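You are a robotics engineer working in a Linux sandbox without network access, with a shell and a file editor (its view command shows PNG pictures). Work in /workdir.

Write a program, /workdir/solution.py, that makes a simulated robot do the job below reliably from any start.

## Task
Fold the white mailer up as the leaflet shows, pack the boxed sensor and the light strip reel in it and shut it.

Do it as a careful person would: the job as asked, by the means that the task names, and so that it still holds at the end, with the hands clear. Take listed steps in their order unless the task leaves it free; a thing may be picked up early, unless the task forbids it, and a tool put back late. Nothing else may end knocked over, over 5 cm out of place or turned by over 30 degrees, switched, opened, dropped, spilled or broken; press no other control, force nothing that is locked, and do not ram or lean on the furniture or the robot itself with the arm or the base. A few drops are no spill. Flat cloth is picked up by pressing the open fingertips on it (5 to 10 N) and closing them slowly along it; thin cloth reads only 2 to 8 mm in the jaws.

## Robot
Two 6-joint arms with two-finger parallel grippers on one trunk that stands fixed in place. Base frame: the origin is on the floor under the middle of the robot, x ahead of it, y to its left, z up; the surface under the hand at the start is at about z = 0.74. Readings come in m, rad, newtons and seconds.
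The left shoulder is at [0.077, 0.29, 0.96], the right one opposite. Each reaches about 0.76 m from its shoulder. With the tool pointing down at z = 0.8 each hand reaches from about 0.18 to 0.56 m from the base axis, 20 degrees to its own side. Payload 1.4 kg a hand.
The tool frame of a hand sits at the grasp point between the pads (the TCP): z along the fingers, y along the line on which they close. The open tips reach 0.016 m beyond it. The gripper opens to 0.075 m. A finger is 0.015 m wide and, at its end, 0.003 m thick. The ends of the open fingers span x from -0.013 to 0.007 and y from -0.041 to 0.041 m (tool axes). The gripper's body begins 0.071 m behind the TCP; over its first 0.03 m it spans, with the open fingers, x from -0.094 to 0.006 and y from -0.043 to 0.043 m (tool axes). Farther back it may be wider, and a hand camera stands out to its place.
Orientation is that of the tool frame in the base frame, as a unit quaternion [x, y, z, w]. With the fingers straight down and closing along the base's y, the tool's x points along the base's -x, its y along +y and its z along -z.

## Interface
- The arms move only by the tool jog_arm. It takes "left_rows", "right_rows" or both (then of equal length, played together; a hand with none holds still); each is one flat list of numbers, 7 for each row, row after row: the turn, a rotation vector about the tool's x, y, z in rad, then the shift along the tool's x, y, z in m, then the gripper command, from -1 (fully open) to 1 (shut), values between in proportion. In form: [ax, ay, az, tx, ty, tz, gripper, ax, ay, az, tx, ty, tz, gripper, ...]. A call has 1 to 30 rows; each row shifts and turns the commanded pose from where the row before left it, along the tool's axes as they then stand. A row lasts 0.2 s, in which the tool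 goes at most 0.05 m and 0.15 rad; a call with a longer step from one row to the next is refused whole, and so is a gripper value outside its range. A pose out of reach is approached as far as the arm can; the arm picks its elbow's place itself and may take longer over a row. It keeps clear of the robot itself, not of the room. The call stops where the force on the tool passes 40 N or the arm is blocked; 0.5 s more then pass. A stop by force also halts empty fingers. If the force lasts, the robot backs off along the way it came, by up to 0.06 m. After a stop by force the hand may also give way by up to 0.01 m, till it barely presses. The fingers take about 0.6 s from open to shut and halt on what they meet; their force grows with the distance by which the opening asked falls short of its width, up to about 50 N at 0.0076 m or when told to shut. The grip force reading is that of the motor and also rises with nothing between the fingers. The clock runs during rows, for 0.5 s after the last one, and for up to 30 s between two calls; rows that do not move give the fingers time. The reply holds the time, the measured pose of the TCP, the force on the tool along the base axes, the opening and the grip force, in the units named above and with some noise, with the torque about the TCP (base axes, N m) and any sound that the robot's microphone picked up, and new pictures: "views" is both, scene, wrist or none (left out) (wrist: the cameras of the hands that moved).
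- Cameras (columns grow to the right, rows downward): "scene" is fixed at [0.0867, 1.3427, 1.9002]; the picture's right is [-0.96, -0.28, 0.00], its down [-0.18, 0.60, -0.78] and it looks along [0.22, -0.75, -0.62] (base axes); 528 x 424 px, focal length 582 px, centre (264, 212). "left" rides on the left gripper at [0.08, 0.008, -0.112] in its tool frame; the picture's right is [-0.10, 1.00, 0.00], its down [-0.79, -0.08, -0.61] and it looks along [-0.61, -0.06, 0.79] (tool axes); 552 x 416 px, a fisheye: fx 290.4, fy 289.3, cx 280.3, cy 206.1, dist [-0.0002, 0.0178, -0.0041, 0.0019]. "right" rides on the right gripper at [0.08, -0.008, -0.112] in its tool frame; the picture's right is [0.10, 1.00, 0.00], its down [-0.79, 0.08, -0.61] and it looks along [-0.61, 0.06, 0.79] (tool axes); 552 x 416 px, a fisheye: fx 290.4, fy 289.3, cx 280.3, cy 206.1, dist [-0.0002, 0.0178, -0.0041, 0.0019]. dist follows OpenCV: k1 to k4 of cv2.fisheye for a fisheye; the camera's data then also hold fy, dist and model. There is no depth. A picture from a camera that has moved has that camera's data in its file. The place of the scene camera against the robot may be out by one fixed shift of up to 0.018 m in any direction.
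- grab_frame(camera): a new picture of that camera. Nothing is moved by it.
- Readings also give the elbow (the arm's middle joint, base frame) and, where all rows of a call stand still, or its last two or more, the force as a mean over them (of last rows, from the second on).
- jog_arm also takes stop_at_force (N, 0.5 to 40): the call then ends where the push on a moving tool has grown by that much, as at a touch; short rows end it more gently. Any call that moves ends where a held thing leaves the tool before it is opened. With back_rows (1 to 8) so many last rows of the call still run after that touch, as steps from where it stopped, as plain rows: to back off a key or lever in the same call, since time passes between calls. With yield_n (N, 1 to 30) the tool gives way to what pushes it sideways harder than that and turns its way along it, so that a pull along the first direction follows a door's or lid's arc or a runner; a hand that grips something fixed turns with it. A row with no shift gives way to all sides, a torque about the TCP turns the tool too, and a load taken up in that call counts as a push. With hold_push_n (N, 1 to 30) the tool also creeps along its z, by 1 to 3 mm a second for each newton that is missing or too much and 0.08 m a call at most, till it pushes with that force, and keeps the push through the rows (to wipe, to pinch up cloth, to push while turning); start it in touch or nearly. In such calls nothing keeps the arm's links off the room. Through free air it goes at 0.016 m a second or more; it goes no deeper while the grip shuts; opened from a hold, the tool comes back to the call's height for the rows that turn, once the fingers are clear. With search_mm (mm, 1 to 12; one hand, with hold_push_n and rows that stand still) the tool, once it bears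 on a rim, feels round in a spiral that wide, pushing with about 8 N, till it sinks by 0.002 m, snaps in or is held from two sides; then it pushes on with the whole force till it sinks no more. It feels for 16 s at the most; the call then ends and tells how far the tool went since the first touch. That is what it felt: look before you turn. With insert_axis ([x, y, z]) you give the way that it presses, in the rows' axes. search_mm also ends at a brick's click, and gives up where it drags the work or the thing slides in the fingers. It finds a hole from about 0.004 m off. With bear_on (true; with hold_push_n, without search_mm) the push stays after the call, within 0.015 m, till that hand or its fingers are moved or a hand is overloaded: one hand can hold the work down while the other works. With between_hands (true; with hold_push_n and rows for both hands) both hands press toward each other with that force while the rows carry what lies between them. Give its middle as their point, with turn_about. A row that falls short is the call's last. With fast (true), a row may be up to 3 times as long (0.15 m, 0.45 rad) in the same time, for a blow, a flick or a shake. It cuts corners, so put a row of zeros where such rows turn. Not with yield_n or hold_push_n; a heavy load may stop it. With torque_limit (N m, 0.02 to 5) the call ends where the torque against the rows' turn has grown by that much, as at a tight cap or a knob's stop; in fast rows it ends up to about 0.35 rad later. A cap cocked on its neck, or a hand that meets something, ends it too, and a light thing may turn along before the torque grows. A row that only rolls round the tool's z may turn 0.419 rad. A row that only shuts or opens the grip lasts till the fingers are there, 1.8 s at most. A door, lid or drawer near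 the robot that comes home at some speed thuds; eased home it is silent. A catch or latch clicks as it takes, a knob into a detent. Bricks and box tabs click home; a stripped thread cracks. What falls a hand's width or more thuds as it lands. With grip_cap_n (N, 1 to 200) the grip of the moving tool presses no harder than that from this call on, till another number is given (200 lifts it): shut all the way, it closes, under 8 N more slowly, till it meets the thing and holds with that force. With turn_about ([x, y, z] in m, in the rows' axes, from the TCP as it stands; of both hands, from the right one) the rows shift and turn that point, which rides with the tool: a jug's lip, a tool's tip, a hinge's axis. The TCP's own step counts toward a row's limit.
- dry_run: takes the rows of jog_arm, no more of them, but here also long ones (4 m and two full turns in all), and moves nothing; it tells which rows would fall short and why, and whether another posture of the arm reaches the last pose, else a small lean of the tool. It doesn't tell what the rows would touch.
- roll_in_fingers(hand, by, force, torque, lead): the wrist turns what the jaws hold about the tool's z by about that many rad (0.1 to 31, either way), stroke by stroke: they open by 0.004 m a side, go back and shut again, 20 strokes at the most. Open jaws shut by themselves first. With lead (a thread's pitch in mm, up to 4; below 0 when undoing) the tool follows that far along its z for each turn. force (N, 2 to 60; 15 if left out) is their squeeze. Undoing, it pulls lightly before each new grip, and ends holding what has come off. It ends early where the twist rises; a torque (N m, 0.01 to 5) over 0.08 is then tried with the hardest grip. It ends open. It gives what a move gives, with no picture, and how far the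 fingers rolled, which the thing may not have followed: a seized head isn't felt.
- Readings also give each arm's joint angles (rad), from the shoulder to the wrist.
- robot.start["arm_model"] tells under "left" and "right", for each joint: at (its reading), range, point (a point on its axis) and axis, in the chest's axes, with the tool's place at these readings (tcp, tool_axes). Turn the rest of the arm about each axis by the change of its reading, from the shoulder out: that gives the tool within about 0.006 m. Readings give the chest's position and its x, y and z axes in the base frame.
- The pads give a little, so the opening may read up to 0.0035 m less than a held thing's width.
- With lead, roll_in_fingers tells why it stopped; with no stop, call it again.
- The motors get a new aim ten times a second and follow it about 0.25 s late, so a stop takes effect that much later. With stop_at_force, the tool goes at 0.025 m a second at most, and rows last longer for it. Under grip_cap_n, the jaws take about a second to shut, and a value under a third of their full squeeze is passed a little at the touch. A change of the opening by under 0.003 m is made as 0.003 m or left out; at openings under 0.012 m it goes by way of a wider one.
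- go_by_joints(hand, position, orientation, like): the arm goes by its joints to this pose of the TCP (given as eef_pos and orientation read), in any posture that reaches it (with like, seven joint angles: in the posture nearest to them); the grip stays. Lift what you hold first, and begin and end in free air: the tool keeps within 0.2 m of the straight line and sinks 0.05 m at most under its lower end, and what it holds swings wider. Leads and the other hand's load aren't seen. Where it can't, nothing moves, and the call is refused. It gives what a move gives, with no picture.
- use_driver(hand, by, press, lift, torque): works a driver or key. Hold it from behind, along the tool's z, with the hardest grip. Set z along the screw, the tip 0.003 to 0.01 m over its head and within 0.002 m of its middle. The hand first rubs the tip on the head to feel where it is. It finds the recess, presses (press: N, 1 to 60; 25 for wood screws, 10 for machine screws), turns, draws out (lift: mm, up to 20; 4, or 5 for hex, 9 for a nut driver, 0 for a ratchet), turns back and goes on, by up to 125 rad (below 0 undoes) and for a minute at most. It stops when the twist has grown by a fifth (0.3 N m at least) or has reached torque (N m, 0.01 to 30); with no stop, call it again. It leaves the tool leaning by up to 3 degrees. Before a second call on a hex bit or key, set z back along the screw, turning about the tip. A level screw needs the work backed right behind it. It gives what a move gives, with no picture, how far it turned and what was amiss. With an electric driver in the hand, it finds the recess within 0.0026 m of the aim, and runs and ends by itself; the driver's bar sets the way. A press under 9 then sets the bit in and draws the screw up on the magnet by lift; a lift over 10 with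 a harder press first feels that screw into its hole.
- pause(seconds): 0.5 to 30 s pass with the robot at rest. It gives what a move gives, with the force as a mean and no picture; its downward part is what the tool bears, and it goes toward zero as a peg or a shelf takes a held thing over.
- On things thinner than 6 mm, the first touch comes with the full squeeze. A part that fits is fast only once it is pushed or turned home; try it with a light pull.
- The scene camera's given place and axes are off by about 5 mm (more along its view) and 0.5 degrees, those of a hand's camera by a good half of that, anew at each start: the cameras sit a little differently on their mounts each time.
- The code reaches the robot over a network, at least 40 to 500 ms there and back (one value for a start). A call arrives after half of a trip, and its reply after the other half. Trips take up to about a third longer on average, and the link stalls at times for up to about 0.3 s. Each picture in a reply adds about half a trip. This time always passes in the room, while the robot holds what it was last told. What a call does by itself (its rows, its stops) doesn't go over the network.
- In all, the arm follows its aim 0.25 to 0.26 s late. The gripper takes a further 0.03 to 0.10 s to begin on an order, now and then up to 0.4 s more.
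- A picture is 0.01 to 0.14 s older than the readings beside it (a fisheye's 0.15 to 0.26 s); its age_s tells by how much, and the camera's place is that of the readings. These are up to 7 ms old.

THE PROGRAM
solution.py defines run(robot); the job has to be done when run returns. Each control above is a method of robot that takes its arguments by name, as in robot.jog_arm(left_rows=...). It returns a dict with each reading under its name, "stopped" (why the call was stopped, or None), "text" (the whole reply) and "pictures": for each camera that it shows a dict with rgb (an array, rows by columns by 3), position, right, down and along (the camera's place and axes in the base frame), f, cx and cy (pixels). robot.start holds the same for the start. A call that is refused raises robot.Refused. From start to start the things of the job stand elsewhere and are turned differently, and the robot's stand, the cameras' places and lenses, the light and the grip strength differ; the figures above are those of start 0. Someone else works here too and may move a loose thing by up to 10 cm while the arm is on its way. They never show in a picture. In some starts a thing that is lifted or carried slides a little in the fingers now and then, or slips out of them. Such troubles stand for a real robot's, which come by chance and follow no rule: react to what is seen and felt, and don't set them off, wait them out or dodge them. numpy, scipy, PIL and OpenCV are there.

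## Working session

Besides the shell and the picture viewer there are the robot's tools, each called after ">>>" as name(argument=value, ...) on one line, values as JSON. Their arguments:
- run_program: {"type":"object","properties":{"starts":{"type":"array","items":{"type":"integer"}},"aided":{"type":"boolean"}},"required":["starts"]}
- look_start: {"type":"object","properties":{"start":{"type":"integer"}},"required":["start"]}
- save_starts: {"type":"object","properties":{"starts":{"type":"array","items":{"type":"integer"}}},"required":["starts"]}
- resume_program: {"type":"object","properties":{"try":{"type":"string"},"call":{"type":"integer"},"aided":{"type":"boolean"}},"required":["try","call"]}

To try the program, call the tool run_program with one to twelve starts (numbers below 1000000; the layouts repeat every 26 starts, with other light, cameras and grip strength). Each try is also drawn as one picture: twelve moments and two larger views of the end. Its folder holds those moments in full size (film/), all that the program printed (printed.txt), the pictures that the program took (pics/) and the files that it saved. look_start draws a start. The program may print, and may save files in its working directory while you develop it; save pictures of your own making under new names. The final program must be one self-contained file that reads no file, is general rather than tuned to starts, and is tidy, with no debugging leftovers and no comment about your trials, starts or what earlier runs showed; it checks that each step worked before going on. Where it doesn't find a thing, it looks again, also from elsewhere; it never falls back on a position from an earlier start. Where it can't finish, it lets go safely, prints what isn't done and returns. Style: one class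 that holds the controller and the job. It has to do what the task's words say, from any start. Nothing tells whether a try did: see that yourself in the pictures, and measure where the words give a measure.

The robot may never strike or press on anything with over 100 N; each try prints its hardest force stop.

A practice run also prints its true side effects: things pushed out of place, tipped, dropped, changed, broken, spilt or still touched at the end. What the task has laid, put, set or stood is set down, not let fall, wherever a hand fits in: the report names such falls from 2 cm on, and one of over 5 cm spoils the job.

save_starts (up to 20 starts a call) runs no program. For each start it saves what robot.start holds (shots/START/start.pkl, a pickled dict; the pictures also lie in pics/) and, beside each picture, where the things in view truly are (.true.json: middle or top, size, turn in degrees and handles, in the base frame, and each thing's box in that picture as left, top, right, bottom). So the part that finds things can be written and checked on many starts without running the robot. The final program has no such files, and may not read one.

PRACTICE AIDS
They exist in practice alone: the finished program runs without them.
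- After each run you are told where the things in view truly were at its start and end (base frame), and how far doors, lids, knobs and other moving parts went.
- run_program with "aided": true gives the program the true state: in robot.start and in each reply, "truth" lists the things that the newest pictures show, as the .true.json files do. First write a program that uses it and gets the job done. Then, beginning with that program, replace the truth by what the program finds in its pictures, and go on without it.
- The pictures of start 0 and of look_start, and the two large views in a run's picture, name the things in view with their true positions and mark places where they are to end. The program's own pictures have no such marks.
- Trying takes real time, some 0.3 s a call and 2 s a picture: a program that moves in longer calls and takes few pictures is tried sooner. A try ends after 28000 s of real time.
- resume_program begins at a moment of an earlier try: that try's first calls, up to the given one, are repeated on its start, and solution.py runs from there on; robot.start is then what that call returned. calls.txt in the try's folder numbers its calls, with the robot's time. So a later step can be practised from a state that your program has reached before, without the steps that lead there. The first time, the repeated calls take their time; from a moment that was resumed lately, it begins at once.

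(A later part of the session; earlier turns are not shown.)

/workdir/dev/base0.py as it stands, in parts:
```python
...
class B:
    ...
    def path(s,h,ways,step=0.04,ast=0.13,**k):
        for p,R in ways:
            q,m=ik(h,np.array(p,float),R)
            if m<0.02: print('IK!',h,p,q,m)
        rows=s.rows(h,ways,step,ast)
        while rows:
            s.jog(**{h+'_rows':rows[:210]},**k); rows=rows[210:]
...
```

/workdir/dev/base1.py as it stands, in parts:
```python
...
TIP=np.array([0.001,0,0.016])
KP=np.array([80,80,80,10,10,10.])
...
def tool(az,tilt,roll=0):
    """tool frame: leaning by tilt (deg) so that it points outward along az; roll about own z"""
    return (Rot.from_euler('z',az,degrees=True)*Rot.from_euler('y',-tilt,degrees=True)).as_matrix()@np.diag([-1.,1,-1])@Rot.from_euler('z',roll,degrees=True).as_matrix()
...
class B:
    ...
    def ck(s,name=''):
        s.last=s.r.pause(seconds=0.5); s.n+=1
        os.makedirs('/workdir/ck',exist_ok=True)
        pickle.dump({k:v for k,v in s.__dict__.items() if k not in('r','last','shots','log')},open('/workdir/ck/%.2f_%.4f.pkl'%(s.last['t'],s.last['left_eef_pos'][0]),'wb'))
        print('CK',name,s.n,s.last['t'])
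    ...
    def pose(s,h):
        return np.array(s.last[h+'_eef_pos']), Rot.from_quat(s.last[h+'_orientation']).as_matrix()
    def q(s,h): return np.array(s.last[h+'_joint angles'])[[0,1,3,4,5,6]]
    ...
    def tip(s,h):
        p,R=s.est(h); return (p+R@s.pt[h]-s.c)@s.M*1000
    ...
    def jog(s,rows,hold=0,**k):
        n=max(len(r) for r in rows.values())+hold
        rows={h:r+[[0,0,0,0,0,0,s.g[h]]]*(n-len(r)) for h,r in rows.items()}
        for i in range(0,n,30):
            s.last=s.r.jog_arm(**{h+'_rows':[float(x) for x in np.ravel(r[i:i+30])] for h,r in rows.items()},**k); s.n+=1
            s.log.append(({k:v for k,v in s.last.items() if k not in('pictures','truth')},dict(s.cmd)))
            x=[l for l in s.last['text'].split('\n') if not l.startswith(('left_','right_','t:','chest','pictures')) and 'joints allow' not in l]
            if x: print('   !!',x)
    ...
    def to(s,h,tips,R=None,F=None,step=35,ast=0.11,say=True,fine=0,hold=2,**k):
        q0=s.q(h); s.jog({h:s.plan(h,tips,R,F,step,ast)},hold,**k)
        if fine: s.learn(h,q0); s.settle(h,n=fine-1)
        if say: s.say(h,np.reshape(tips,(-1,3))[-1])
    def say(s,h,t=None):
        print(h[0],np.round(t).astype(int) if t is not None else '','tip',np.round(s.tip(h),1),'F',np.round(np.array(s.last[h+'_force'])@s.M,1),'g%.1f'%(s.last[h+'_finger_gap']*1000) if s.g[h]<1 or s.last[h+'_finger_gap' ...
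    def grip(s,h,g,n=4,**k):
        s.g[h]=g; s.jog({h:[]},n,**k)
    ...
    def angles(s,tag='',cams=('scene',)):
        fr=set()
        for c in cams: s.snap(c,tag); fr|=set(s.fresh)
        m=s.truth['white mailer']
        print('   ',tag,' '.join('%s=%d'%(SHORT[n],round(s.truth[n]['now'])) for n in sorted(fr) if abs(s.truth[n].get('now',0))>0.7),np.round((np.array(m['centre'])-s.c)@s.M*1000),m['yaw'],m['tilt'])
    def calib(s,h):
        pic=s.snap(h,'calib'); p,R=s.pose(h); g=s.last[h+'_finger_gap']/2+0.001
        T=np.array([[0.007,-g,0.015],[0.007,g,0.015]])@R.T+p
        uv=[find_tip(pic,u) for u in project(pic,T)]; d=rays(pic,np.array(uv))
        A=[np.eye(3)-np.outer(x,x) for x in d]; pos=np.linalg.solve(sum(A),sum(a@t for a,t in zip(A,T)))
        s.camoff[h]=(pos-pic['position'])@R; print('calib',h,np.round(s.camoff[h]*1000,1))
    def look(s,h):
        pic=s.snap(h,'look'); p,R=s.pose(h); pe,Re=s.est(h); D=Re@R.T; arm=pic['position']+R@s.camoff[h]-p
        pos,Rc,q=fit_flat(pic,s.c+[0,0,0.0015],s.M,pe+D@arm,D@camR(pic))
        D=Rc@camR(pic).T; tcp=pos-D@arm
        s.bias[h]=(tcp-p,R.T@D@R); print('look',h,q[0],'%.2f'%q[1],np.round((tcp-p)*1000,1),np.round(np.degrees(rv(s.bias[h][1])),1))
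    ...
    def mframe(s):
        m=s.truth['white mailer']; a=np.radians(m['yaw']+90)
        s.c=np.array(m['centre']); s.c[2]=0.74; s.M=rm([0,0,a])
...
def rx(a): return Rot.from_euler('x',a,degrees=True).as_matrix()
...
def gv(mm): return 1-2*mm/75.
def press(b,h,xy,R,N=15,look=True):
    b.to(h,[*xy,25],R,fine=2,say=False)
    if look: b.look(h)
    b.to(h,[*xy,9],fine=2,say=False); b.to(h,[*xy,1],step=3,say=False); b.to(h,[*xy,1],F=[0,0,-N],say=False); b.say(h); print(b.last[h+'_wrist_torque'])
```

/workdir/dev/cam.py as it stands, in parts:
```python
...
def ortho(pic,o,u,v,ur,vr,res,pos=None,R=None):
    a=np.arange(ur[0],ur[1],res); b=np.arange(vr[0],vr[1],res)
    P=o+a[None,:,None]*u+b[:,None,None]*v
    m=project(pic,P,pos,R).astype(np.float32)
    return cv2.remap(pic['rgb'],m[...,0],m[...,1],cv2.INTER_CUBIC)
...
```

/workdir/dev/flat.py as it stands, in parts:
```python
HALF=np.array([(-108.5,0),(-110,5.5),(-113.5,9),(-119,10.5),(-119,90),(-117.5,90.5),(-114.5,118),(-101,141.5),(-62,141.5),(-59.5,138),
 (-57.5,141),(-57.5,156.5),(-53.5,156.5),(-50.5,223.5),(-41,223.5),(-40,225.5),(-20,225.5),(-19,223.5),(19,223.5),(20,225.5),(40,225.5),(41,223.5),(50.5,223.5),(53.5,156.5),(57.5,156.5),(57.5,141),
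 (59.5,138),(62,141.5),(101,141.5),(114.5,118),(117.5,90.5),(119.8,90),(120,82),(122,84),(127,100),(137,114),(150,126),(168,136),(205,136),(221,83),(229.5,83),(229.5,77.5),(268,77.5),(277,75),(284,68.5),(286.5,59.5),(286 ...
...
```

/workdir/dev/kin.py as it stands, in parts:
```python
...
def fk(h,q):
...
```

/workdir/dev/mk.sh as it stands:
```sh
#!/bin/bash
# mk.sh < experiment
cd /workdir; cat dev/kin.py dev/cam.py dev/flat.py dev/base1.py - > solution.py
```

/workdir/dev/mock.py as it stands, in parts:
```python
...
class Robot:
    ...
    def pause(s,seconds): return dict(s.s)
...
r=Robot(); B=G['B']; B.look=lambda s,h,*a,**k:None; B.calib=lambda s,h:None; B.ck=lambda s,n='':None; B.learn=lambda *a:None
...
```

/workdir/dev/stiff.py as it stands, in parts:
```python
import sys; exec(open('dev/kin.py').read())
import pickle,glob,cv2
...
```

>>> resume_program(try="022_start0", call=120, aided=true)

```text
start 0: the program ran to its end; ended at 284 s after 40 calls; force stops 0; side effects: kit mailer is still touched; picture: runs/023_start0/film.png
truly, at the start (base frame, m): white mailer middle [0.457, 0.024, 0.741], turned -88.0 degrees; boxed sensor middle [0.363, 0.357, 0.749], turned 161.0 degrees; white mailer inside top [0.461, 0.024, 0.743], turned -88.0 degrees; light strip reel middle [0.363, -0.216, 0.748], turned 54.0 degrees; white mailer left front ear middle [0.366, 0.135, 0.741], turned to -0.0 degrees (shut 90.0, open 0.0); white mailer front wall middle [0.369, 0.02, 0.741], turned to 0.0 degrees (shut 90.0, open 0.0); white mailer left outer wall middle [0.452, 0.148, 0.741], turned to -0.0 degrees (shut 90.0, open 0.0); white mailer left wall top middle [0.451, 0.183, 0.741], turned to 0.0 degrees (shut 90.0, open 0.0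); white mailer left inner wall middle [0.449, 0.218, 0.741], turned to 0.0 degrees (shut 90.0, open 0.0); white mailer left back ear middle [0.539, 0.142, 0.741], turned to 0.0 degrees (shut 90.0, open 0.0); white mailer right front ear middle [0.375, -0.095, 0.741], turned to -0.0 degrees (shut 90.0, open 0.0); white mailer back wall middle [0.545, 0.027, 0.741], turned to -0.0 degrees (shut 90.0, open 0.0); white mailer right outer wall middle [0.462, -0.101, 0.741], turned to -0.0 degrees (shut 90.0, open 0.0); white mailer right wall top middle [0.463, -0.136, 0.741], turned to 0.0 degrees (shut 90.0, open 0.0); white mailer left lid wing middle [0.628, 0.136, 0.741], turned to 0.0 degrees (shut 90.0, open 0.0); white mailer right back ear middle [0.548, -0.088, 0.741], turned to 0.0 degrees (shut 90.0, open 0.0)
truly, at the end (base frame, m): white mailer middle [0.449, 0.036, 0.741], turned -95.0 degrees; boxed sensor middle [0.363, 0.357, 0.749], turned 161.0 degrees; white mailer inside top [0.453, 0.035, 0.743], turned -95.0 degrees; light strip reel middle [0.363, -0.216, 0.748], turned 54.0 degrees; white mailer left inner wall middle [0.464, 0.229, 0.742], turned to 0.1 degrees (shut 90.0, open 0.0); white mailer left wall top middle [0.462, 0.195, 0.742], turned to 0.2 degrees (shut 90.0, open 0.0); white mailer right outer wall middle [0.439, -0.089, 0.742], turned to 0.1 degrees (shut 90.0, open 0.0); white mailer front wall middle [0.361, 0.043, 0.742], turned to 0.0 degrees (shut 90.0, open 0.0); white mailer back wall middle [0.537, 0.029, 0.742], turned to 0.0 degrees (shut 90.0, open 0.0); white mailer right front ear middle [0.353, -0.072, 0.742], turned to 0.1 degrees (shut 90.0, open 0.0); white mailer left outer wall middle [0.459, 0.16, 0.742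], turned to 0.4 degrees (shut 90.0, open 0.0); white mailer right back ear middle [0.526, -0.086, 0.742], turned to 0.0 degrees (shut 90.0, open 0.0); white mailer right wall top middle [0.436, -0.124, 0.742], turned to -0.0 degrees (shut 90.0, open 0.0); white mailer left front ear middle [0.372, 0.156, 0.748], turned to 14.0 degrees (shut 90.0, open 0.0); white mailer left back ear middle [0.544, 0.143, 0.742], turned to 0.0 degrees (shut 90.0, open 0.0); white mailer right inner wall middle [0.433, -0.158, 0.742], turned to 0.0 degrees (shut 90.0, open 0.0)
truly, parts that move: white mailer left front ear turns from 90 (shut) to 0 (open) degrees: -0 at the start, -0 to 27.6 on the way, 14 at the end; white mailer front wall turns from 90 (shut) to 0 (open) degrees: 0 at the start, 0 to 0 on the way, 0 at the end; white mailer left outer wall turns from 90 (shut) to 0 (open) degrees: -0 at the start, -0 to 0.4 on the way, 0.4 at the end; white mailer left wall top turns from 90 (shut) to 0 (open) degrees: 0 at the start, 0 to 0.2 on the way, 0.2 at the end; white mailer left inner wall turns from 90 (shut) to 0 (open) degrees: 0 at the start, 0 to 0.1 on the way, 0.1 at the end; white mailer left back ear turns from 90 (shut) to 0 (open) degrees: 0 at the start, 0 to 0 on the way, 0 at the end; white mailer right front ear turns from 90 (shut) to 0 (open) degrees: -0 at the start, -0 to 0.1 on the way, 0.1 at the end; white mailer back wall turns from 90 (shut) to 0 (open) degrees: -0 at the start, -0 to -0 on the way, 0 at the end
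/workdir/ck/218.80_0.3793.pkl
IK! right [0.4087 0.0308 0.876 ] [0.6955 1.217  0.3337 1.5909 1.5708 0.7654] -0.05494588576514392
look right 30 1.01 [-12.9  -1.   -8.5] [0.8 0.5 1.4]
calib right [ 2.5 -2.4 -3.5]
look right 263 0.23 [  1.  -11.4 -13.1] [ 3.5  0.4 -1.5]
look right 228 0.26 [  1.4  -4.4 -11.8] [ 1.5  3.7 -1.4]
r  tip [ -4.7 -33.5  -6.5] F [-2.4 -0.7 20.5] 
[0.01, 0.04, 0.0]
look left 246 0.35 [ 0.9 -0.5  0.1] [-1.2  1.9 -0.2]
l [  0 232   6] tip [ -0.1 231.    6.2] F [-0.3 -0.   0.6] g74.5
l [  0 232  -2] tip [ -0.7 231.    3.7] F [-5.1 -2.3  3.6] g74.3
CK  139 252.7
l [  0 232  -2] tip [ -0.5 231.7   2.8] F [-2.4  0.   6.7] g74.2
     Lfe=14 [0. 0. 1.] -94.0 0
l [  0 210  -2] tip [  2.  226.8   4.1] F [1.9 7.9 5. ] g74.2
    y210 Lfe=14 [0. 0. 1.] -94.0 0
l [  0 190  -2] tip [ 11.1 219.5   4.6] F [2.2 9.5 6.6] g74.3
    y190 Lfe=14 [ 0. -3.  1.] -94.0 0
l [  0 170  -2] tip [ 13.3 209.2   4.8] F [ 1.9 13.   7.9] g74.5
    y170 Lfe=14 [  1. -12.   1.] -95.0 0
l [  0 232  -2] tip [  1.3 234.9  -0.1] F [-2.5  0.9 12.9] g73.4
     Lfe=14 [  1. -12.   1.] -95.0 0
l [  0 210  -2] tip [  2.  232.2   1.5] F [ 1.9  8.3 12.5] g73.8
    y210 Lfe=14 [  1. -12.   1.] -95.0 0
l [  0 190  -2] tip [  1.9 230.1   1.7] F [ 0.9 11.6 13.6] g74.0
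    y190 Lfe=14 [  1. -12.   1.] -95.0 0
l [  0 170  -2] tip [  3.2 225.4   1.8] F [-0.8 15.4 15.9] g74.2
    y170 Lfe=14 [  1. -12.   1.] -95.0 0
```

```bash
cd /workdir; cat >> dev/base1.py <<'E'
def pinch(b,h,x,yA,sg,N,cap,ends,gap=75,lean=-3,look=False,az=0):
    """A is the finger on the card; sg: side of the blank"""
    b.grip(h,gv(gap),2); b.pt[h]=np.array([0.001,-sg*gap/2000,0.016]); T=lambda a: rx(sg*a)@tool(az,0)
    b.to(h,[x,sg*yA,25],T(lean),fine=2,say=False)
    if look: b.look(h)
    b.to(h,[x,sg*yA,8],fine=3,say=False)
    b.to(h,[x,sg*yA,2],step=2,say=False); b.to(h,[x,sg*yA,2],F=[0,0,-N],say=False); tq=[b.last[h+'_wrist_torque'][0]]
    for i in range(3):
        e=-sg*tq[-1]/(N*gap/2000)-0.6
        if abs(e)<0.3: break
        lean-=np.clip(e*1.5,-1,1); b.to(h,[x,sg*yA,2],T(lean),say=False); tq.append(b.last[h+'_wrist_torque'][0])
    print('lean',lean,tq); b.say(h)
    b.grip(h,1,5,grip_cap_n=cap); b.pt[h]=np.array([0.001,-sg*b.last[h+'_finger_gap']/2,0.016]); b.say(h); t=b.tip(h); t[2]=2; print(b.last[h+'_finger_force'],b.last[h+'_wrist_torque'])
    for e in ends:
        b.to(h,t,T(e),ast=0.07,hold=0); b.angles('%d'%e,(h,)); print(b.last[h+'_finger_force'],b.last[h+'_wrist_torque'])
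        if b.last[h+'_finger_force']<1: break
    b.grip(h,-1,2); b.to(h,b.tip(h)+[0,0,30],F=[0,0,0],say=False); b.angles('set',(h,))
E
dev/mk.sh <<'E'
def exp(b):
    h='left'
    b.to(h,[0,235,40],F=[0,0,0],say=False); b.to('right',[0,-60,80],F=[0,0,0],say=False); b.to('right',[0,-200,100],say=False); b.angles('',(h,)); b.mframe()
    b.ck()
    pinch(b,h,0,154,1,25,12,(12,24,36,45),look=True)
    b.ck()
E
python3 dev/mock.py 0:252.7
```

```text
mock t=274
```

>>> resume_program(try="023_start0", call=139, aided=true)

```text
start 0: the program ran to its end; ended at 295 s after 25 calls; force stops 0; side effects: none; picture: runs/024_start0/film.png
truly, at the start (base frame, m): white mailer middle [0.457, 0.024, 0.741], turned -88.0 degrees; boxed sensor middle [0.363, 0.357, 0.749], turned 161.0 degrees; white mailer inside top [0.461, 0.024, 0.743], turned -88.0 degrees; light strip reel middle [0.363, -0.216, 0.748], turned 54.0 degrees; white mailer left front ear middle [0.366, 0.135, 0.741], turned to -0.0 degrees (shut 90.0, open 0.0); white mailer front wall middle [0.369, 0.02, 0.741], turned to 0.0 degrees (shut 90.0, open 0.0); white mailer left outer wall middle [0.452, 0.148, 0.741], turned to -0.0 degrees (shut 90.0, open 0.0); white mailer left wall top middle [0.451, 0.183, 0.741], turned to 0.0 degrees (shut 90.0, open 0.0); white mailer left inner wall middle [0.449, 0.218, 0.741], turned to 0.0 degrees (shut 90.0, open 0.0); white mailer left back ear middle [0.539, 0.142, 0.741], turned to 0.0 degrees (shut 90.0, open 0.0); white mailer right front ear middle [0.375, -0.095, 0.741], turned to -0.0 degrees (shut 90.0, open 0.0); white mailer back wall middle [0.545, 0.027, 0.741], turned to -0.0 degrees (shut 90.0, open 0.0); white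 mailer right outer wall middle [0.462, -0.101, 0.741], turned to -0.0 degrees (shut 90.0, open 0.0); white mailer right wall top middle [0.463, -0.136, 0.741], turned to 0.0 degrees (shut 90.0, open 0.0); white mailer left lid wing middle [0.628, 0.136, 0.741], turned to 0.0 degrees (shut 90.0, open 0.0); white mailer right back ear middle [0.548, -0.088, 0.741], turned to 0.0 degrees (shut 90.0, open 0.0)
truly, at the end (base frame, m): white mailer middle [0.445, 0.04, 0.742], turned -94.0 degrees; boxed sensor middle [0.363, 0.357, 0.749], turned 161.0 degrees; white mailer inside top [0.448, 0.04, 0.743], turned -94.0 degrees; light strip reel middle [0.363, -0.216, 0.748], turned 54.0 degrees; white mailer left inner wall middle [0.457, 0.232, 0.752], turned to 19.7 degrees (shut 90.0, open 0.0); white mailer left wall top middle [0.455, 0.2, 0.742], turned to -0.2 degrees (shut 90.0, open 0.0); white mailer left outer wall middle [0.453, 0.165, 0.742], turned to 0.0 degrees (shut 90.0, open 0.0); white mailer right inner wall middle [0.432, -0.154, 0.742], turned to 0.0 degrees (shut 90.0, open 0.0); white mailer left front ear middle [0.366, 0.16, 0.748], turned to 14.0 degrees (shut 90.0, open 0.0); white mailer left back ear middle [0.539, 0.149, 0.742], turned to 0.0 degrees (shut 90.0, open 0.0); white mailer right wall top middle [0.434, -0.119, 0.742], turned to -0.0 degrees (shut 90.0, open 0.0); white mailer right outer wall middle [0.436, -0.085, 0.742], turned to 0.0 degrees (shut 90.0, open 0.0); white mailer right front ear middle [0.35, -0.069, 0.742], turned to 0.1 degrees (shut 90.0, open 0.0); white mailer right back ear middle [0.523, -0.08, 0.742], turned to 0.0 degrees (shut 90.0, open 0.0); white mailer left lid wing middle [0.626, 0.134, 0.742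], turned to 0.0 degrees (shut 90.0, open 0.0); white mailer back wall middle [0.532, 0.034, 0.742], turned to -0.0 degrees (shut 90.0, open 0.0)
truly, parts that move: white mailer left front ear turns from 90 (shut) to 0 (open) degrees: -0 at the start, -0 to 14 on the way, 14 at the end; white mailer front wall turns from 90 (shut) to 0 (open) degrees: 0 at the start, 0 to 0 on the way, 0 at the end; white mailer left outer wall turns from 90 (shut) to 0 (open) degrees: -0 at the start, -0.1 to 0.1 on the way, 0 at the end; white mailer left wall top turns from 90 (shut) to 0 (open) degrees: 0 at the start, -0.5 to 13.6 on the way, -0.2 at the end; white mailer left inner wall turns from 90 (shut) to 0 (open) degrees: 0 at the start, 0 to 46.9 on the way, 19.7 at the end; white mailer left back ear turns from 90 (shut) to 0 (open) degrees: 0 at the start, 0 to 0 on the way, 0 at the end; white mailer right front ear turns from 90 (shut) to 0 (open) degrees: -0 at the start, -0 to 0.1 on the way, 0.1 at the end; white mailer back wall turns from 90 (shut) to 0 (open) degrees: -0 at the start, -0 to -0 on the way, -0 at the end
/workdir/ck/252.70_0.4648.pkl
     Lfe=14 [-4. -7.  2.] -94.0 0
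CK  144 261.3
look left 186 0.30 [1.5 0.4 1.7] [-1.8  1.5  0.9]
lean -3 [-0.45]
l  tip [ -3.4 156.   -1.5] F [ 1.4 -2.3 27.2] g74.2
l  tip [ -2.9 157.7  -1.2] F [ 0.8 -1.1 27.9] g70.6
12.9 [-0.79, 0.16, -0.03]
l [ -3 158   2] tip [ -2.1 153.   -1.1] F [-1.1  0.2 24.6] g70.0
    12 Lfe=14 Li=8 Lt=7 [-0.  2.  2.] -94.0 0
10.4 [-0.87, 0.16, 0.01]
l [ -3 158   2] tip [ -2.8 152.   -2.2] F [-1.   0.2 25.2] g68.0
    24 Lfe=14 Li=15 Lt=14 [-0.  2.  2.] -94.0 0
8.7 [-0.75, 0.12, 0.05]
l [ -3 158   2] tip [ -4.1 154.8  -6.6] F [ 0.5  0.3 22.5] g57.6
    36 Lfe=14 Li=39 [ 1. -1.  2.] -94.0 0
13.2 [-0.39, 0.07, 0.01]
l [ -3 158   2] tip [ -5.1 154.4  -8.4] F [-1.3  0.4 23.9] g57.6
    45 Lfe=14 Li=47 [ 1. -1.  2.] -94.0 0
12.3 [-0.41, 0.12, 0.2]
    set Lfe=14 Li=20 [ 1. -1.  2.] -94.0 0
CK  164 295.2
```

```bash
cd /workdir; ls /tmp/*.png; ls runs/002_start1 runs/004_start13 runs/005_start13 runs/005_start13/pics | head -60
```

```text
/tmp/m.png
runs/002_start1:
pics

runs/004_start13:
calls.txt
film
film.png
pics
printed.txt
solution.py

runs/005_start13:
calls.txt
film
film.png
pics
printed.txt
solution.py

runs/005_start13/pics:
000_left.json
000_left.png
000_right.json
000_right.png
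000_scene.json
000_scene.png
036_left.json
036_left.png
037_left.json
037_left.png
037_scene.json
037_scene.png
038_left.json
038_left.png
038_scene.json
038_scene.png
039_left.json
039_left.png
039_scene.json
039_scene.png
```

```bash
cd /workdir; ls runs/004_start13/pics runs/002_start1/pics | tr '\n' ' '; python3 -c "
import cv2,glob,numpy as np
fs=sorted(glob.glob('runs/004_start13/pics/*left.png')+glob.glob('runs/004_start13/pics/*right.png'))[2:]+sorted(glob.glob('runs/005_start13/pics/03*left.png'))
print(fs)
ims=[cv2.resize(cv2.imread(f),(276,208),interpolation=cv2.INTER_AREA) for f in fs][:12]
while len(ims)%4: ims.append(ims[0]*0)
cv2.imwrite('/tmp/m.png',np.vstack([np.hstack(ims[i:i+4]) for i in range(0,len(ims),4)]))"
```

```text
runs/002_start1/pics: 000_left.json 000_left.png 000_right.json 000_right.png 000_scene.json 000_scene.png  runs/004_start13/pics: 000_left.json 000_left.png 000_right.json 000_right.png 000_scene.json 000_scene.png 001_left.json 001_left.png 001_scene.json 001_scene.png 005_left.json 005_left.png 006_left.json 006_left.png 008_left.json 008_left.png 009_left.json 009_left.png 009_scene.json 009_scene.png 010_left.json 010_left.png 010_scene.json 010_scene.png ['runs/004_start13/pics/001_left.png', 'runs/004_start13/pics/005_left.png', 'runs/004_start13/pics/006_left.png', 'runs/004_start13/pics/008_left.png', 'runs/004_start13/pics/009_left.png', 'runs/004_start13/pics/010_left.png', 'runs/005_start13/pics/036_left.png', 'runs/005_start13/pics/037_left.png', 'runs/005_start13/pics/038_left.png', 'runs/005_start13/pics/039_left.png']
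```

View /tmp/m.png

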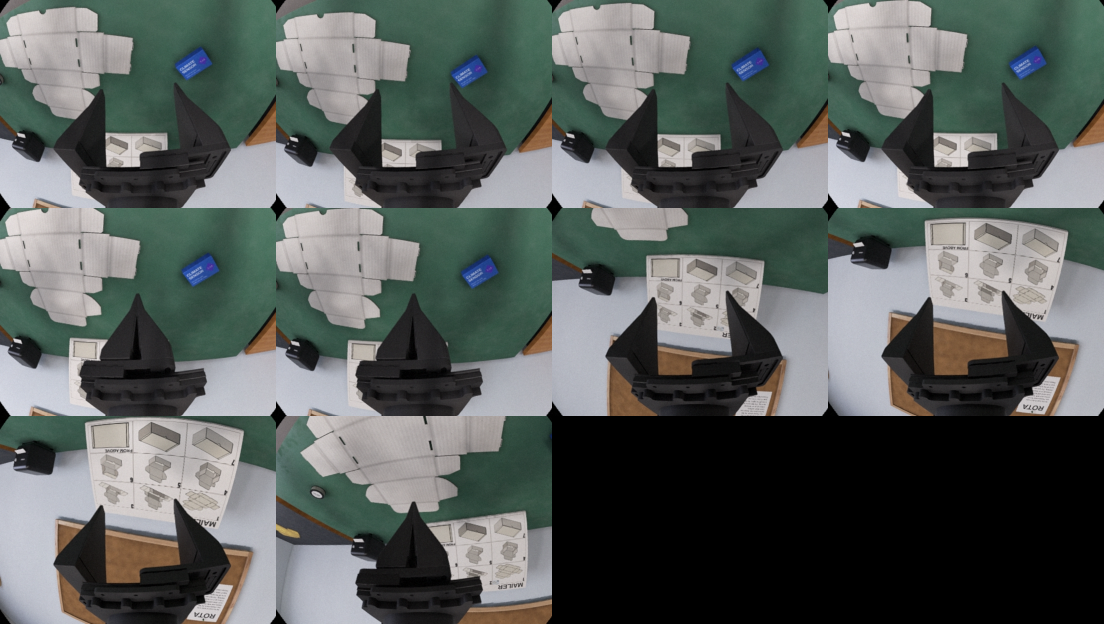

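```bash
cd /workdir; python3 -c "
import cv2
im=cv2.imread('runs/005_start13/pics/038_left.png')[0:235,170:490][::-1,::-1]
cv2.imwrite('/tmp/m.png',cv2.resize(im,None,fx=3.4,fy=3.4,interpolation=cv2.INTER_CUBIC))"
```

```text
(no output)
```

View /tmp/m.png

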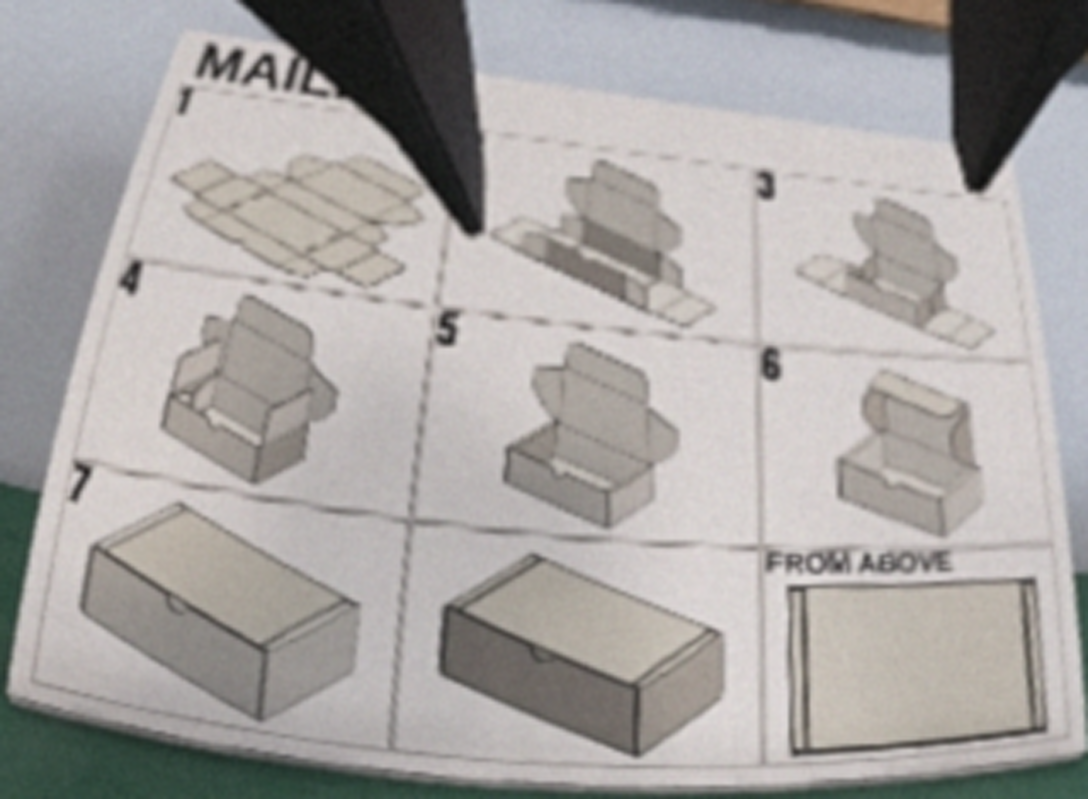

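```bash
cd /workdir; cat >> dev/base1.py <<'E'
def comp(b,h):
    p,R,P,A=fk(h,b.q(h)); J=np.cross(A,p+R@b.pt[h]-P)@b.M
    return J.T@(J/KP[:,None])*1000
def push(b,h,t,R,n,f,tol=2,fmax=15,it=3,**k):
    """go to t pushing along n; returns the force that it took"""
    n=np.array(n,float)
    for i in range(it):
        b.to(h,t,R,F=f*n,say=False,**k); e=(np.array(t)-b.tip(h))@n
        if abs(e)<tol: break
        f=np.clip(f+0.9*e/(n@comp(b,h)@n),0,fmax)
    print('  push',np.round(t),'tip',b.tip(h).round(1),'f%.1f'%f,'F',np.round(np.array(b.last[h+'_force'])@b.M,1)); return f
E
dev/mk.sh <<'E'
def exp(b):
    b.to('left',[0,240,50],rx(-20)@tool(0,0),say=False); b.angles('',('left',)); b.mframe()
    h='right'; b.to(h,[-60,-60,70],tool(20,15),say=False); b.camoff[h]*=0; b.look(h); b.grip(h,-1); b.calib(h); b.look(h); b.grip(h,1)
    press(b,h,(0,-45),tool(60,25),18)
    h='left'; b.pt[h]=np.array([0.001,0.0375,0.016]); T=lambda l: rx(-l)@tool(0,0)
    b.to(h,[0,235,20],T(50),fine=2,say=False); b.look(h); b.to(h,[0,230,7],fine=2); b.ck()
    b.to(h,[[0,200,7],[0,185,35]],step=6); b.angles('',(h,))
    P=lambda a,r: [0,93.2+r*np.cos(np.radians(a))+1.5*np.sin(np.radians(a)),1.5+r*np.sin(np.radians(a))-1.5*np.cos(np.radians(a))]
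    N=lambda a: [0,-np.sin(np.radians(a)),np.cos(np.radians(a))]
    f=push(b,h,P(30,90),T(50),N(30),2,step=6); b.angles('',(h,))
    for a in (40,60,80,95,110):
        f=push(b,h,P(a,55),T(np.clip(90-a,0,50)),N(a),f,step=6); b.angles('a%d'%a,(h,))
        b.to(h,P(max(a-35,8),55) if a>45 else P(5,120),T(np.clip(125-a,0,50)),F=[0,0,0],step=6,say=False); b.angles('set',(h,))
        if a<45: b.to(h,P(25,100),F=2*np.array(N(25)),step=6,say=False)
    b.ck()
E
python3 dev/mock.py 0:295.2
```

```text
mock t=348
```

>>> resume_program(try="024_start0", call=164, aided=true)

```text
start 0: the program ran to its end; ended at 387 s after 54 calls; force stops 0; side effects: kit mailer is still touched; picture: runs/025_start0/film.png
truly, at the start (base frame, m): white mailer middle [0.457, 0.024, 0.741], turned -88.0 degrees; boxed sensor middle [0.363, 0.357, 0.749], turned 161.0 degrees; white mailer inside top [0.461, 0.024, 0.743], turned -88.0 degrees; light strip reel middle [0.363, -0.216, 0.748], turned 54.0 degrees; white mailer left front ear middle [0.366, 0.135, 0.741], turned to -0.0 degrees (shut 90.0, open 0.0); white mailer front wall middle [0.369, 0.02, 0.741], turned to 0.0 degrees (shut 90.0, open 0.0); white mailer left outer wall middle [0.452, 0.148, 0.741], turned to -0.0 degrees (shut 90.0, open 0.0); white mailer left wall top middle [0.451, 0.183, 0.741], turned to 0.0 degrees (shut 90.0, open 0.0); white mailer left inner wall middle [0.449, 0.218, 0.741], turned to 0.0 degrees (shut 90.0, open 0.0); white mailer left back ear middle [0.539, 0.142, 0.741], turned to 0.0 degrees (shut 90.0, open 0.0); white mailer right front ear middle [0.375, -0.095, 0.741], turned to -0.0 degrees (shut 90.0, open 0.0); white mailer back wall middle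 [0.545, 0.027, 0.741], turned to -0.0 degrees (shut 90.0, open 0.0); white mailer right outer wall middle [0.462, -0.101, 0.741], turned to -0.0 degrees (shut 90.0, open 0.0); white mailer right wall top middle [0.463, -0.136, 0.741], turned to 0.0 degrees (shut 90.0, open 0.0); white mailer left lid wing middle [0.628, 0.136, 0.741], turned to 0.0 degrees (shut 90.0, open 0.0); white mailer right back ear middle [0.548, -0.088, 0.741], turned to 0.0 degrees (shut 90.0, open 0.0)
truly, at the end (base frame, m): white mailer middle [0.445, 0.04, 0.741], turned -94.0 degrees; boxed sensor middle [0.363, 0.357, 0.749], turned 161.0 degrees; white mailer inside top [0.449, 0.04, 0.743], turned -94.0 degrees; light strip reel middle [0.363, -0.216, 0.748], turned 54.0 degrees; white mailer left inner wall middle [0.456, 0.212, 0.771], turned to 71.8 degrees (shut 90.0, open 0.0); white mailer right outer wall middle [0.436, -0.085, 0.742], turned to 0.0 degrees (shut 90.0, open 0.0); white mailer left outer wall middle [0.453, 0.165, 0.741], turned to -0.0 degrees (shut 90.0, open 0.0); white mailer left wall top middle [0.455, 0.2, 0.742], turned to 0.0 degrees (shut 90.0, open 0.0); white mailer front wall middle [0.357, 0.046, 0.742], turned to 0.0 degrees (shut 90.0, open 0.0); white mailer back wall middle [0.533, 0.034, 0.741], turned to 0.0 degrees (shut 90.0, open 0.0); white mailer right front ear middle [0.35, -0.069, 0.742], turned to 0.1 degrees (shut 90.0, open 0.0); white mailer right back ear middle [0.523, -0.08, 0.742], turned to 0.0 degrees (shut 90.0, open 0.0); white mailer right wall top middle [0.434, -0.119, 0.742], turned to -0.0 degrees (shut 90.0, open 0.0); white mailer left front ear middle [0.366, 0.16, 0.748], turned to 14.0 degrees (shut 90.0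, open 0.0); white mailer left back ear middle [0.539, 0.149, 0.742], turned to 0.0 degrees (shut 90.0, open 0.0); white mailer right inner wall middle [0.432, -0.154, 0.742], turned to 0.0 degrees (shut 90.0, open 0.0)
truly, parts that move: white mailer left front ear turns from 90 (shut) to 0 (open) degrees: -0 at the start, -0 to 14 on the way, 14 at the end; white mailer front wall turns from 90 (shut) to 0 (open) degrees: 0 at the start, 0 to 0 on the way, 0 at the end; white mailer left outer wall turns from 90 (shut) to 0 (open) degrees: -0 at the start, -0.1 to 14.2 on the way, -0 at the end; white mailer left wall top turns from 90 (shut) to 0 (open) degrees: 0 at the start, -0.5 to 13.6 on the way, 0 at the end; white mailer left inner wall turns from 90 (shut) to 0 (open) degrees: 0 at the start, 0 to 127.6 on the way, 71.8 at the end; white mailer left back ear turns from 90 (shut) to 0 (open) degrees: 0 at the start, 0 to 0 on the way, 0 at the end; white mailer right front ear turns from 90 (shut) to 0 (open) degrees: -0 at the start, -0 to 0.1 on the way, 0.1 at the end; white mailer back wall turns from 90 (shut) to 0 (open) degrees: -0 at the start, -0 to -0 on the way, 0 at the end
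/workdir/ck/295.20_0.4532.pkl
     Lfe=14 Li=20 [ 1. -1.  2.] -94.0 0
look right 246 0.31 [ 3.2 -9.5 -7.1] [ 3.1  2.  -1.8]
calib right [ 0.4 -0.   3. ]
look right 235 0.31 [ 3.1 -9.5 -4.3] [ 3.2  1.8 -1.8]
look right 199 0.23 [ 1.8 -8.4 -6.4] [ 0.8  3.7 -0.6]
r  tip [ -4.7 -49.2  -0.9] F [-0.4  0.5 22.1] 
[-0.06, 0.02, -0.01]
look left 237 0.32 [ 1.4  1.  -1.4] [-1.2  1.8  0.1]
l [  0 230   7] tip [  0.8 229.6   7.3] F [ 3.1  1.3 -1.2] g74.5
CK  184 326.9
l [  0 185  35] tip [ -2.3 188.7  34.3] F [ 3.5  2.8 -1. ] g74.5
     Lfe=14 Li=28 Lo=8 Lt=4 [0. 0. 1.] -94.0 0
  push [  0. 172.  45.] tip [ -1.5 177.   46.9] f2.0 F [ 1.8  3.9 -1.5]
     Lfe=14 Li=36 Lo=14 Lt=9 [0. 0. 1.] -94.0 0
  push [  0. 136.  36.] tip [ -0.1 139.6  41.6] f0.7 F [ 2.   3.4 -1.3]
    a40 Lfe=14 Li=114 Lo=8 Lt=12 [0. 0. 1.] -94.0 0
    set Lfe=14 Li=64 Lt=1 [0. 0. 1.] -94.0 0
  push [  0. 122.  48.] tip [ -0.5 124.7  50.8] f1.0 F [-0.6  1.9 -1.3]
    a60 Lfe=14 Li=120 Lo=7 Lt=9 [0. 0. 1.] -94.0 0
    set Lfe=14 Li=128 Lt=6 [0. 0. 1.] -94.0 0
  push [  0. 104.  55.] tip [ -1.7 103.1  56. ] f0.2 F [-3.4  1.2  0.9]
    a80 Lfe=14 Li=75 [0. 0. 1.] -94.0 0
    set Lfe=14 Li=72 [0. 0. 1.] -94.0 0
   !! ['left hand out of reach, approached as far as the arm can: row 1 (row 1: the arm would meet the other arm; short by 0.009 m and 0.035 rad)']
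  push [ 0. 90. 56.] tip [ 0.8 99.7 66.1] f5.0 F [-3.6  6.8  3.1]
    a95 Lfe=14 Li=72 [0. 0. 1.] -94.0 0
    set Lfe=14 Li=72 [0. 0. 1.] -94.0 0
   !! ['left hand out of reach, approached as far as the arm can: row 10 (row 10: the arm would meet the other arm; short by 0.008 m and 0.035 rad)']
   !! ['left hand out of reach, approached as far as the arm can: row 1 (row 1: the arm would meet the other arm; short by 0.013 m and 0.052 rad)']
   !! ['left hand out of reach, approached as far as the arm can: row 1 (row 1: the arm would meet the other arm; short by 0.015 m and 0.052 rad)']
  push [ 0. 76. 54.] tip [-0.1 91.2 60.1] f13.0 F [-4.8  7.1  4.3]
    a110 Lfe=14 Li=72 [0. 0. 1.] -94.0 0
    set Lfe=14 Li=72 [0. 0. 1.] -94.0 0
CK  218 387.0
```

```bash
cd /workdir; dev/mk.sh <<'E'
def exp(b):
    h='left'; b.cmd[h]=b.pose(h); b.want[h]=b.pose(h); b.F[h]=np.zeros(3)
    b.to(h,[[0,110,90],[0,200,90]],rx(-15)@tool(0,0),say=False); b.grip(h,1); b.pt[h]=TIP
    P=lambda a,r: [0,163.1+r*np.cos(np.radians(a))+3*np.sin(np.radians(a)),1.5+r*np.sin(np.radians(a))-3*np.cos(np.radians(a))]
    N=lambda a: np.array([0,-np.sin(np.radians(a)),np.cos(np.radians(a))])
    b.to(h,P(45,48),rx(-30)@tool(0,0),fine=2); b.angles('',(h,)); f=1
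    for a,w in ((135,0),(135,20),(150,0),(165,0),(176,0)):
        b.to(h,[P(x,45) for x in np.arange(70,a,10)],rx(-15)@tool(0,0),F=f*N(a-20),step=8,say=False)
        f=push(b,h,P(a,45),None,N(a),f,step=6,fmax=8); b.angles('a%d'%a,(h,))
        if w: b.r.pause(seconds=w); b.n+=1; b.angles('a%d'%a,(h,))
        b.to(h,[P(x,45) for x in np.arange(a,50,-10)],F=[0,0,0],step=8,say=False); b.angles('set',(h,))
    b.r.pause(seconds=30); b.n+=1; b.angles('later',(h,))
    b.ck()
E
python3 dev/mock.py 0:387.0
```

```text
mock t=427
```

>>> resume_program(try="025_start0", call=218, aided=true)

```text
start 0: the program ran to its end; ended at 505 s after 37 calls; force stops 0; side effects: kit mailer is still touched; picture: runs/026_start0/film.png
truly, at the start (base frame, m): white mailer middle [0.457, 0.024, 0.741], turned -88.0 degrees; boxed sensor middle [0.363, 0.357, 0.749], turned 161.0 degrees; white mailer inside top [0.461, 0.024, 0.743], turned -88.0 degrees; light strip reel middle [0.363, -0.216, 0.748], turned 54.0 degrees; white mailer left front ear middle [0.366, 0.135, 0.741], turned to -0.0 degrees (shut 90.0, open 0.0); white mailer front wall middle [0.369, 0.02, 0.741], turned to 0.0 degrees (shut 90.0, open 0.0); white mailer left outer wall middle [0.452, 0.148, 0.741], turned to -0.0 degrees (shut 90.0, open 0.0); white mailer left wall top middle [0.451, 0.183, 0.741], turned to 0.0 degrees (shut 90.0, open 0.0); white mailer left inner wall middle [0.449, 0.218, 0.741], turned to 0.0 degrees (shut 90.0, open 0.0); white mailer left back ear middle [0.539, 0.142, 0.741], turned to 0.0 degrees (shut 90.0, open 0.0); white mailer right front ear middle [0.375, -0.095, 0.741], turned to -0.0 degrees (shut 90.0, open 0.0); white mailer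 back wall middle [0.545, 0.027, 0.741], turned to -0.0 degrees (shut 90.0, open 0.0); white mailer right outer wall middle [0.462, -0.101, 0.741], turned to -0.0 degrees (shut 90.0, open 0.0); white mailer right wall top middle [0.463, -0.136, 0.741], turned to 0.0 degrees (shut 90.0, open 0.0); white mailer left lid wing middle [0.628, 0.136, 0.741], turned to 0.0 degrees (shut 90.0, open 0.0); white mailer right back ear middle [0.548, -0.088, 0.741], turned to 0.0 degrees (shut 90.0, open 0.0)
truly, at the end (base frame, m): white mailer middle [0.445, 0.04, 0.741], turned -94.0 degrees; boxed sensor middle [0.363, 0.357, 0.749], turned 161.0 degrees; white mailer inside top [0.449, 0.04, 0.743], turned -94.0 degrees; light strip reel middle [0.363, -0.216, 0.748], turned 54.0 degrees; white mailer left inner wall middle [0.455, 0.198, 0.773], turned to 92.1 degrees (shut 90.0, open 0.0); white mailer left wall top middle [0.455, 0.2, 0.742], turned to 6.9 degrees (shut 90.0, open 0.0); white mailer right outer wall middle [0.436, -0.085, 0.742], turned to 0.0 degrees (shut 90.0, open 0.0); white mailer left outer wall middle [0.453, 0.165, 0.741], turned to -0.0 degrees (shut 90.0, open 0.0); white mailer front wall middle [0.357, 0.046, 0.742], turned to 0.0 degrees (shut 90.0, open 0.0); white mailer back wall middle [0.533, 0.034, 0.741], turned to 0.0 degrees (shut 90.0, open 0.0); white mailer right front ear middle [0.35, -0.069, 0.742], turned to 0.0 degrees (shut 90.0, open 0.0); white mailer right back ear middle [0.523, -0.08, 0.742], turned to 0.0 degrees (shut 90.0, open 0.0); white mailer right wall top middle [0.434, -0.119, 0.742], turned to -0.0 degrees (shut 90.0, open 0.0); white mailer left front ear middle [0.366, 0.16, 0.748], turned to 14.0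 degrees (shut 90.0, open 0.0); white mailer left back ear middle [0.539, 0.149, 0.742], turned to 0.0 degrees (shut 90.0, open 0.0); white mailer right inner wall middle [0.432, -0.154, 0.742], turned to 0.0 degrees (shut 90.0, open 0.0)
truly, parts that move: white mailer left front ear turns from 90 (shut) to 0 (open) degrees: -0 at the start, -0 to 14 on the way, 14 at the end; white mailer front wall turns from 90 (shut) to 0 (open) degrees: 0 at the start, 0 to 0 on the way, 0 at the end; white mailer left outer wall turns from 90 (shut) to 0 (open) degrees: -0 at the start, -0 to 14.2 on the way, -0 at the end; white mailer left wall top turns from 90 (shut) to 0 (open) degrees: 0 at the start, -0.2 to 19.4 on the way, 6.9 at the end; white mailer left inner wall turns from 90 (shut) to 0 (open) degrees: 0 at the start, 0 to 154.9 on the way, 92.1 at the end; white mailer left back ear turns from 90 (shut) to 0 (open) degrees: 0 at the start, 0 to 0 on the way, 0 at the end; white mailer right front ear turns from 90 (shut) to 0 (open) degrees: -0 at the start, -0 to 0.1 on the way, 0 at the end; white mailer back wall turns from 90 (shut) to 0 (open) degrees: -0 at the start, -0 to -0 on the way, 0 at the end
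/workdir/ck/387.00_0.4538.pkl
l [  0 199  33] tip [  1.1 198.2  38.2] F [-1.3 -0.5  0.5] 
     Lfe=14 Li=72 [0. 0. 1.] -94.0 0
  push [  0. 133.  35.] tip [  1.  130.2  39.5] f2.3 F [-0.5  2.1  1.7]
    a135 Lfe=14 Li=126 Lt=6 [0. 0. 1.] -94.0 0
    set Lfe=14 Li=75 Lo=1 Lt=1 [0. 0. 1.] -94.0 0
  push [  0. 133.  35.] tip [  0.5 130.2  38.7] f2.3 F [-0.1  0.4  2.1]
    a135 Lfe=14 Li=127 Lt=6 [0. 0. 1.] -94.0 0
    a135 Lfe=14 Li=130 Lt=6 [0. 0. 1.] -94.0 0
    set Lfe=14 Li=76 Lt=1 [0. 0. 1.] -94.0 0
  push [  0. 126.  27.] tip [  1.6 121.5  30.1] f2.3 F [0.2 0.5 2.2]
    a150 Lfe=14 Li=140 Lt=6 [0. 0. 1.] -94.0 0
    set Lfe=14 Li=81 Lt=1 [0. 0. 1.] -94.0 0
  push [  0. 120.  16.] tip [ -0.4 118.7  18.1] f2.3 F [-0.2  0.3  1.9]
    a165 Lfe=14 Li=154 Lt=6 [0. 0. 1.] -94.0 0
    set Lfe=14 Li=89 Lt=2 [0. 0. 1.] -94.0 0
  push [  0. 118.   8.] tip [ -0.2 116.8   9.2] f4.0 F [ 0.5 -0.4  4.2]
    a176 Lfe=14 Li=154 Lt=19 [0. 0. 1.] -94.0 0
    set Lfe=14 Li=92 Lt=7 [0. 0. 1.] -94.0 0
    later Lfe=14 Li=92 Lt=7 [0. 0. 1.] -94.0 0
CK  255 504.5
```

```bash
cd /workdir; cat > dev/layouts.py <<'E'
import pickle,json,cv2,numpy as np,sys
sys.path.insert(0,'dev')
exec(open('dev/kin.py').read()+open('dev/cam.py').read()+open('dev/flat.py').read())
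ims=[]
for n in range(26):
    s=pickle.load(open('shots/%d/start.pkl'%n,'rb')); tr={}
    for c in ('scene','left','right'):
        for t in json.load(open('shots/%d/pics/000_%s.true.json'%(n,c)))['things']: tr[t['name']]=t
    res=0.005
    im=ortho(s['pictures']['scene'],np.array([1.05,0.6,0.74]),np.array([0,-1.,0]),np.array([-1.,0,0]),(0,1.2),(0,0.95),res).copy()
    px=lambda p:(int((0.6-p[1])/res),int((1.05-p[0])/res))
    m=tr['white mailer']; a=np.radians(m['yaw']+90); M=np.array([[np.cos(a),-np.sin(a)],[np.sin(a),np.cos(a)]])
    O=np.r_[HALF,HALF[::-1]*[1,-1]]@M.T+m['centre'][:2]
    cv2.polylines(im,[np.array([px(p) for p in O])],True,(255,0,0),1)
    for k,c in (('boxed sensor',(0,200,255)),('light strip reel',(255,255,0))):
        if k in tr: cv2.circle(im,px(tr[k]['centre']),6,c,1)
    cv2.drawMarker(im,px((0.42,0)),(255,0,255),0,8); cv2.putText(im,str(n),(2,12),0,0.5,(255,255,0),1)
    ims.append(im[:,:,::-1])
    print(n,m['centre'][:2],m['yaw']+90,tr.get('boxed sensor',{}).get('centre'),tr.get('light strip reel',{}).get('centre'))
while len(ims)%6: ims.append(ims[0]*0)
cv2.imwrite('/tmp/m.png',np.vstack([np.hstack(ims[i:i+6]) for i in range(0,len(ims),6)]))
E
python3 dev/layouts.py
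```

```text
0 [0.457, 0.024] 2.0 [0.363, 0.357, 0.749] [0.363, -0.216, 0.748]
1 [0.456, 0.085] -7.0 [0.395, 0.417, 0.749] [0.539, -0.174, 0.748]
2 [0.456, 0.116] -47.0 [0.46, 0.468, 0.749] [0.37, -0.217, 0.748]
3 [0.401, -0.038] 11.0 [0.419, 0.33, 0.749] [0.519, -0.44, 0.748]
4 [0.518, 0.034] 225.0 [0.489, 0.388, 0.749] [0.567, -0.333, 0.748]
5 [0.467, 0.018] -50.0 [0.532, 0.317, 0.749] [0.424, -0.33, 0.748]
6 [0.462, -0.036] -24.0 [0.568, 0.343, 0.749] [0.471, -0.476, 0.748]
7 [0.469, 0.042] 29.0 [0.465, 0.333, 0.749] [0.523, -0.264, 0.748]
8 [0.467, 0.103] -69.0 [0.414, 0.385, 0.749] [0.306, -0.225, 0.748]
9 [0.406, 0.011] 22.0 [0.343, 0.439, 0.749] [0.33, -0.237, 0.748]
10 [0.336, -0.157] 24.0 [0.484, 0.18, 0.749] [0.245, -0.411, 0.748]
11 [0.413, 0.002] 16.0 [0.352, 0.436, 0.749] [0.461, -0.386, 0.748]
12 [0.428, -0.003] -37.0 [0.432, 0.296, 0.749] [0.419, -0.33, 0.748]
13 [0.484, -0.093] -12.0 [0.55, 0.281, 0.749] [0.523, -0.411, 0.748]
14 [0.396, 0.051] -41.0 [0.324, 0.305, 0.749] [0.36, -0.313, 0.748]
15 [0.47, 0.102] 19.0 [0.68, 0.415, 0.749] [0.435, -0.23, 0.748]
16 [0.419, -0.039] 30.0 [0.337, 0.268, 0.749] [0.392, -0.277, 0.748]
17 [0.432, 0.024] -27.0 [0.303, 0.343, 0.749] [0.49, -0.305, 0.748]
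18 [0.32, -0.019] -26.0 [0.322, 0.382, 0.749] [0.247, -0.312, 0.748]
19 [0.441, -0.13] 11.0 [0.486, 0.329, 0.749] [0.357, -0.43, 0.748]
20 [0.334, -0.013] 5.0 [0.4, 0.355, 0.749] [0.322, -0.364, 0.748]
21 [0.38, 0.116] -33.0 [0.357, 0.393, 0.749] [0.326, -0.184, 0.748]
22 [0.475, 0.057] -52.0 [0.542, 0.495, 0.749] [0.432, -0.324, 0.748]
23 [0.397, 0.14] -11.0 [0.361, 0.411, 0.749] [0.4, -0.319, 0.748]
24 [0.341, 0.179] -72.0 [0.253, 0.402, 0.749] [0.263, -0.265, 0.748]
25 [0.327, 0.073] 12.0 [0.403, 0.407, 0.749] [0.484, -0.231, 0.748]
```

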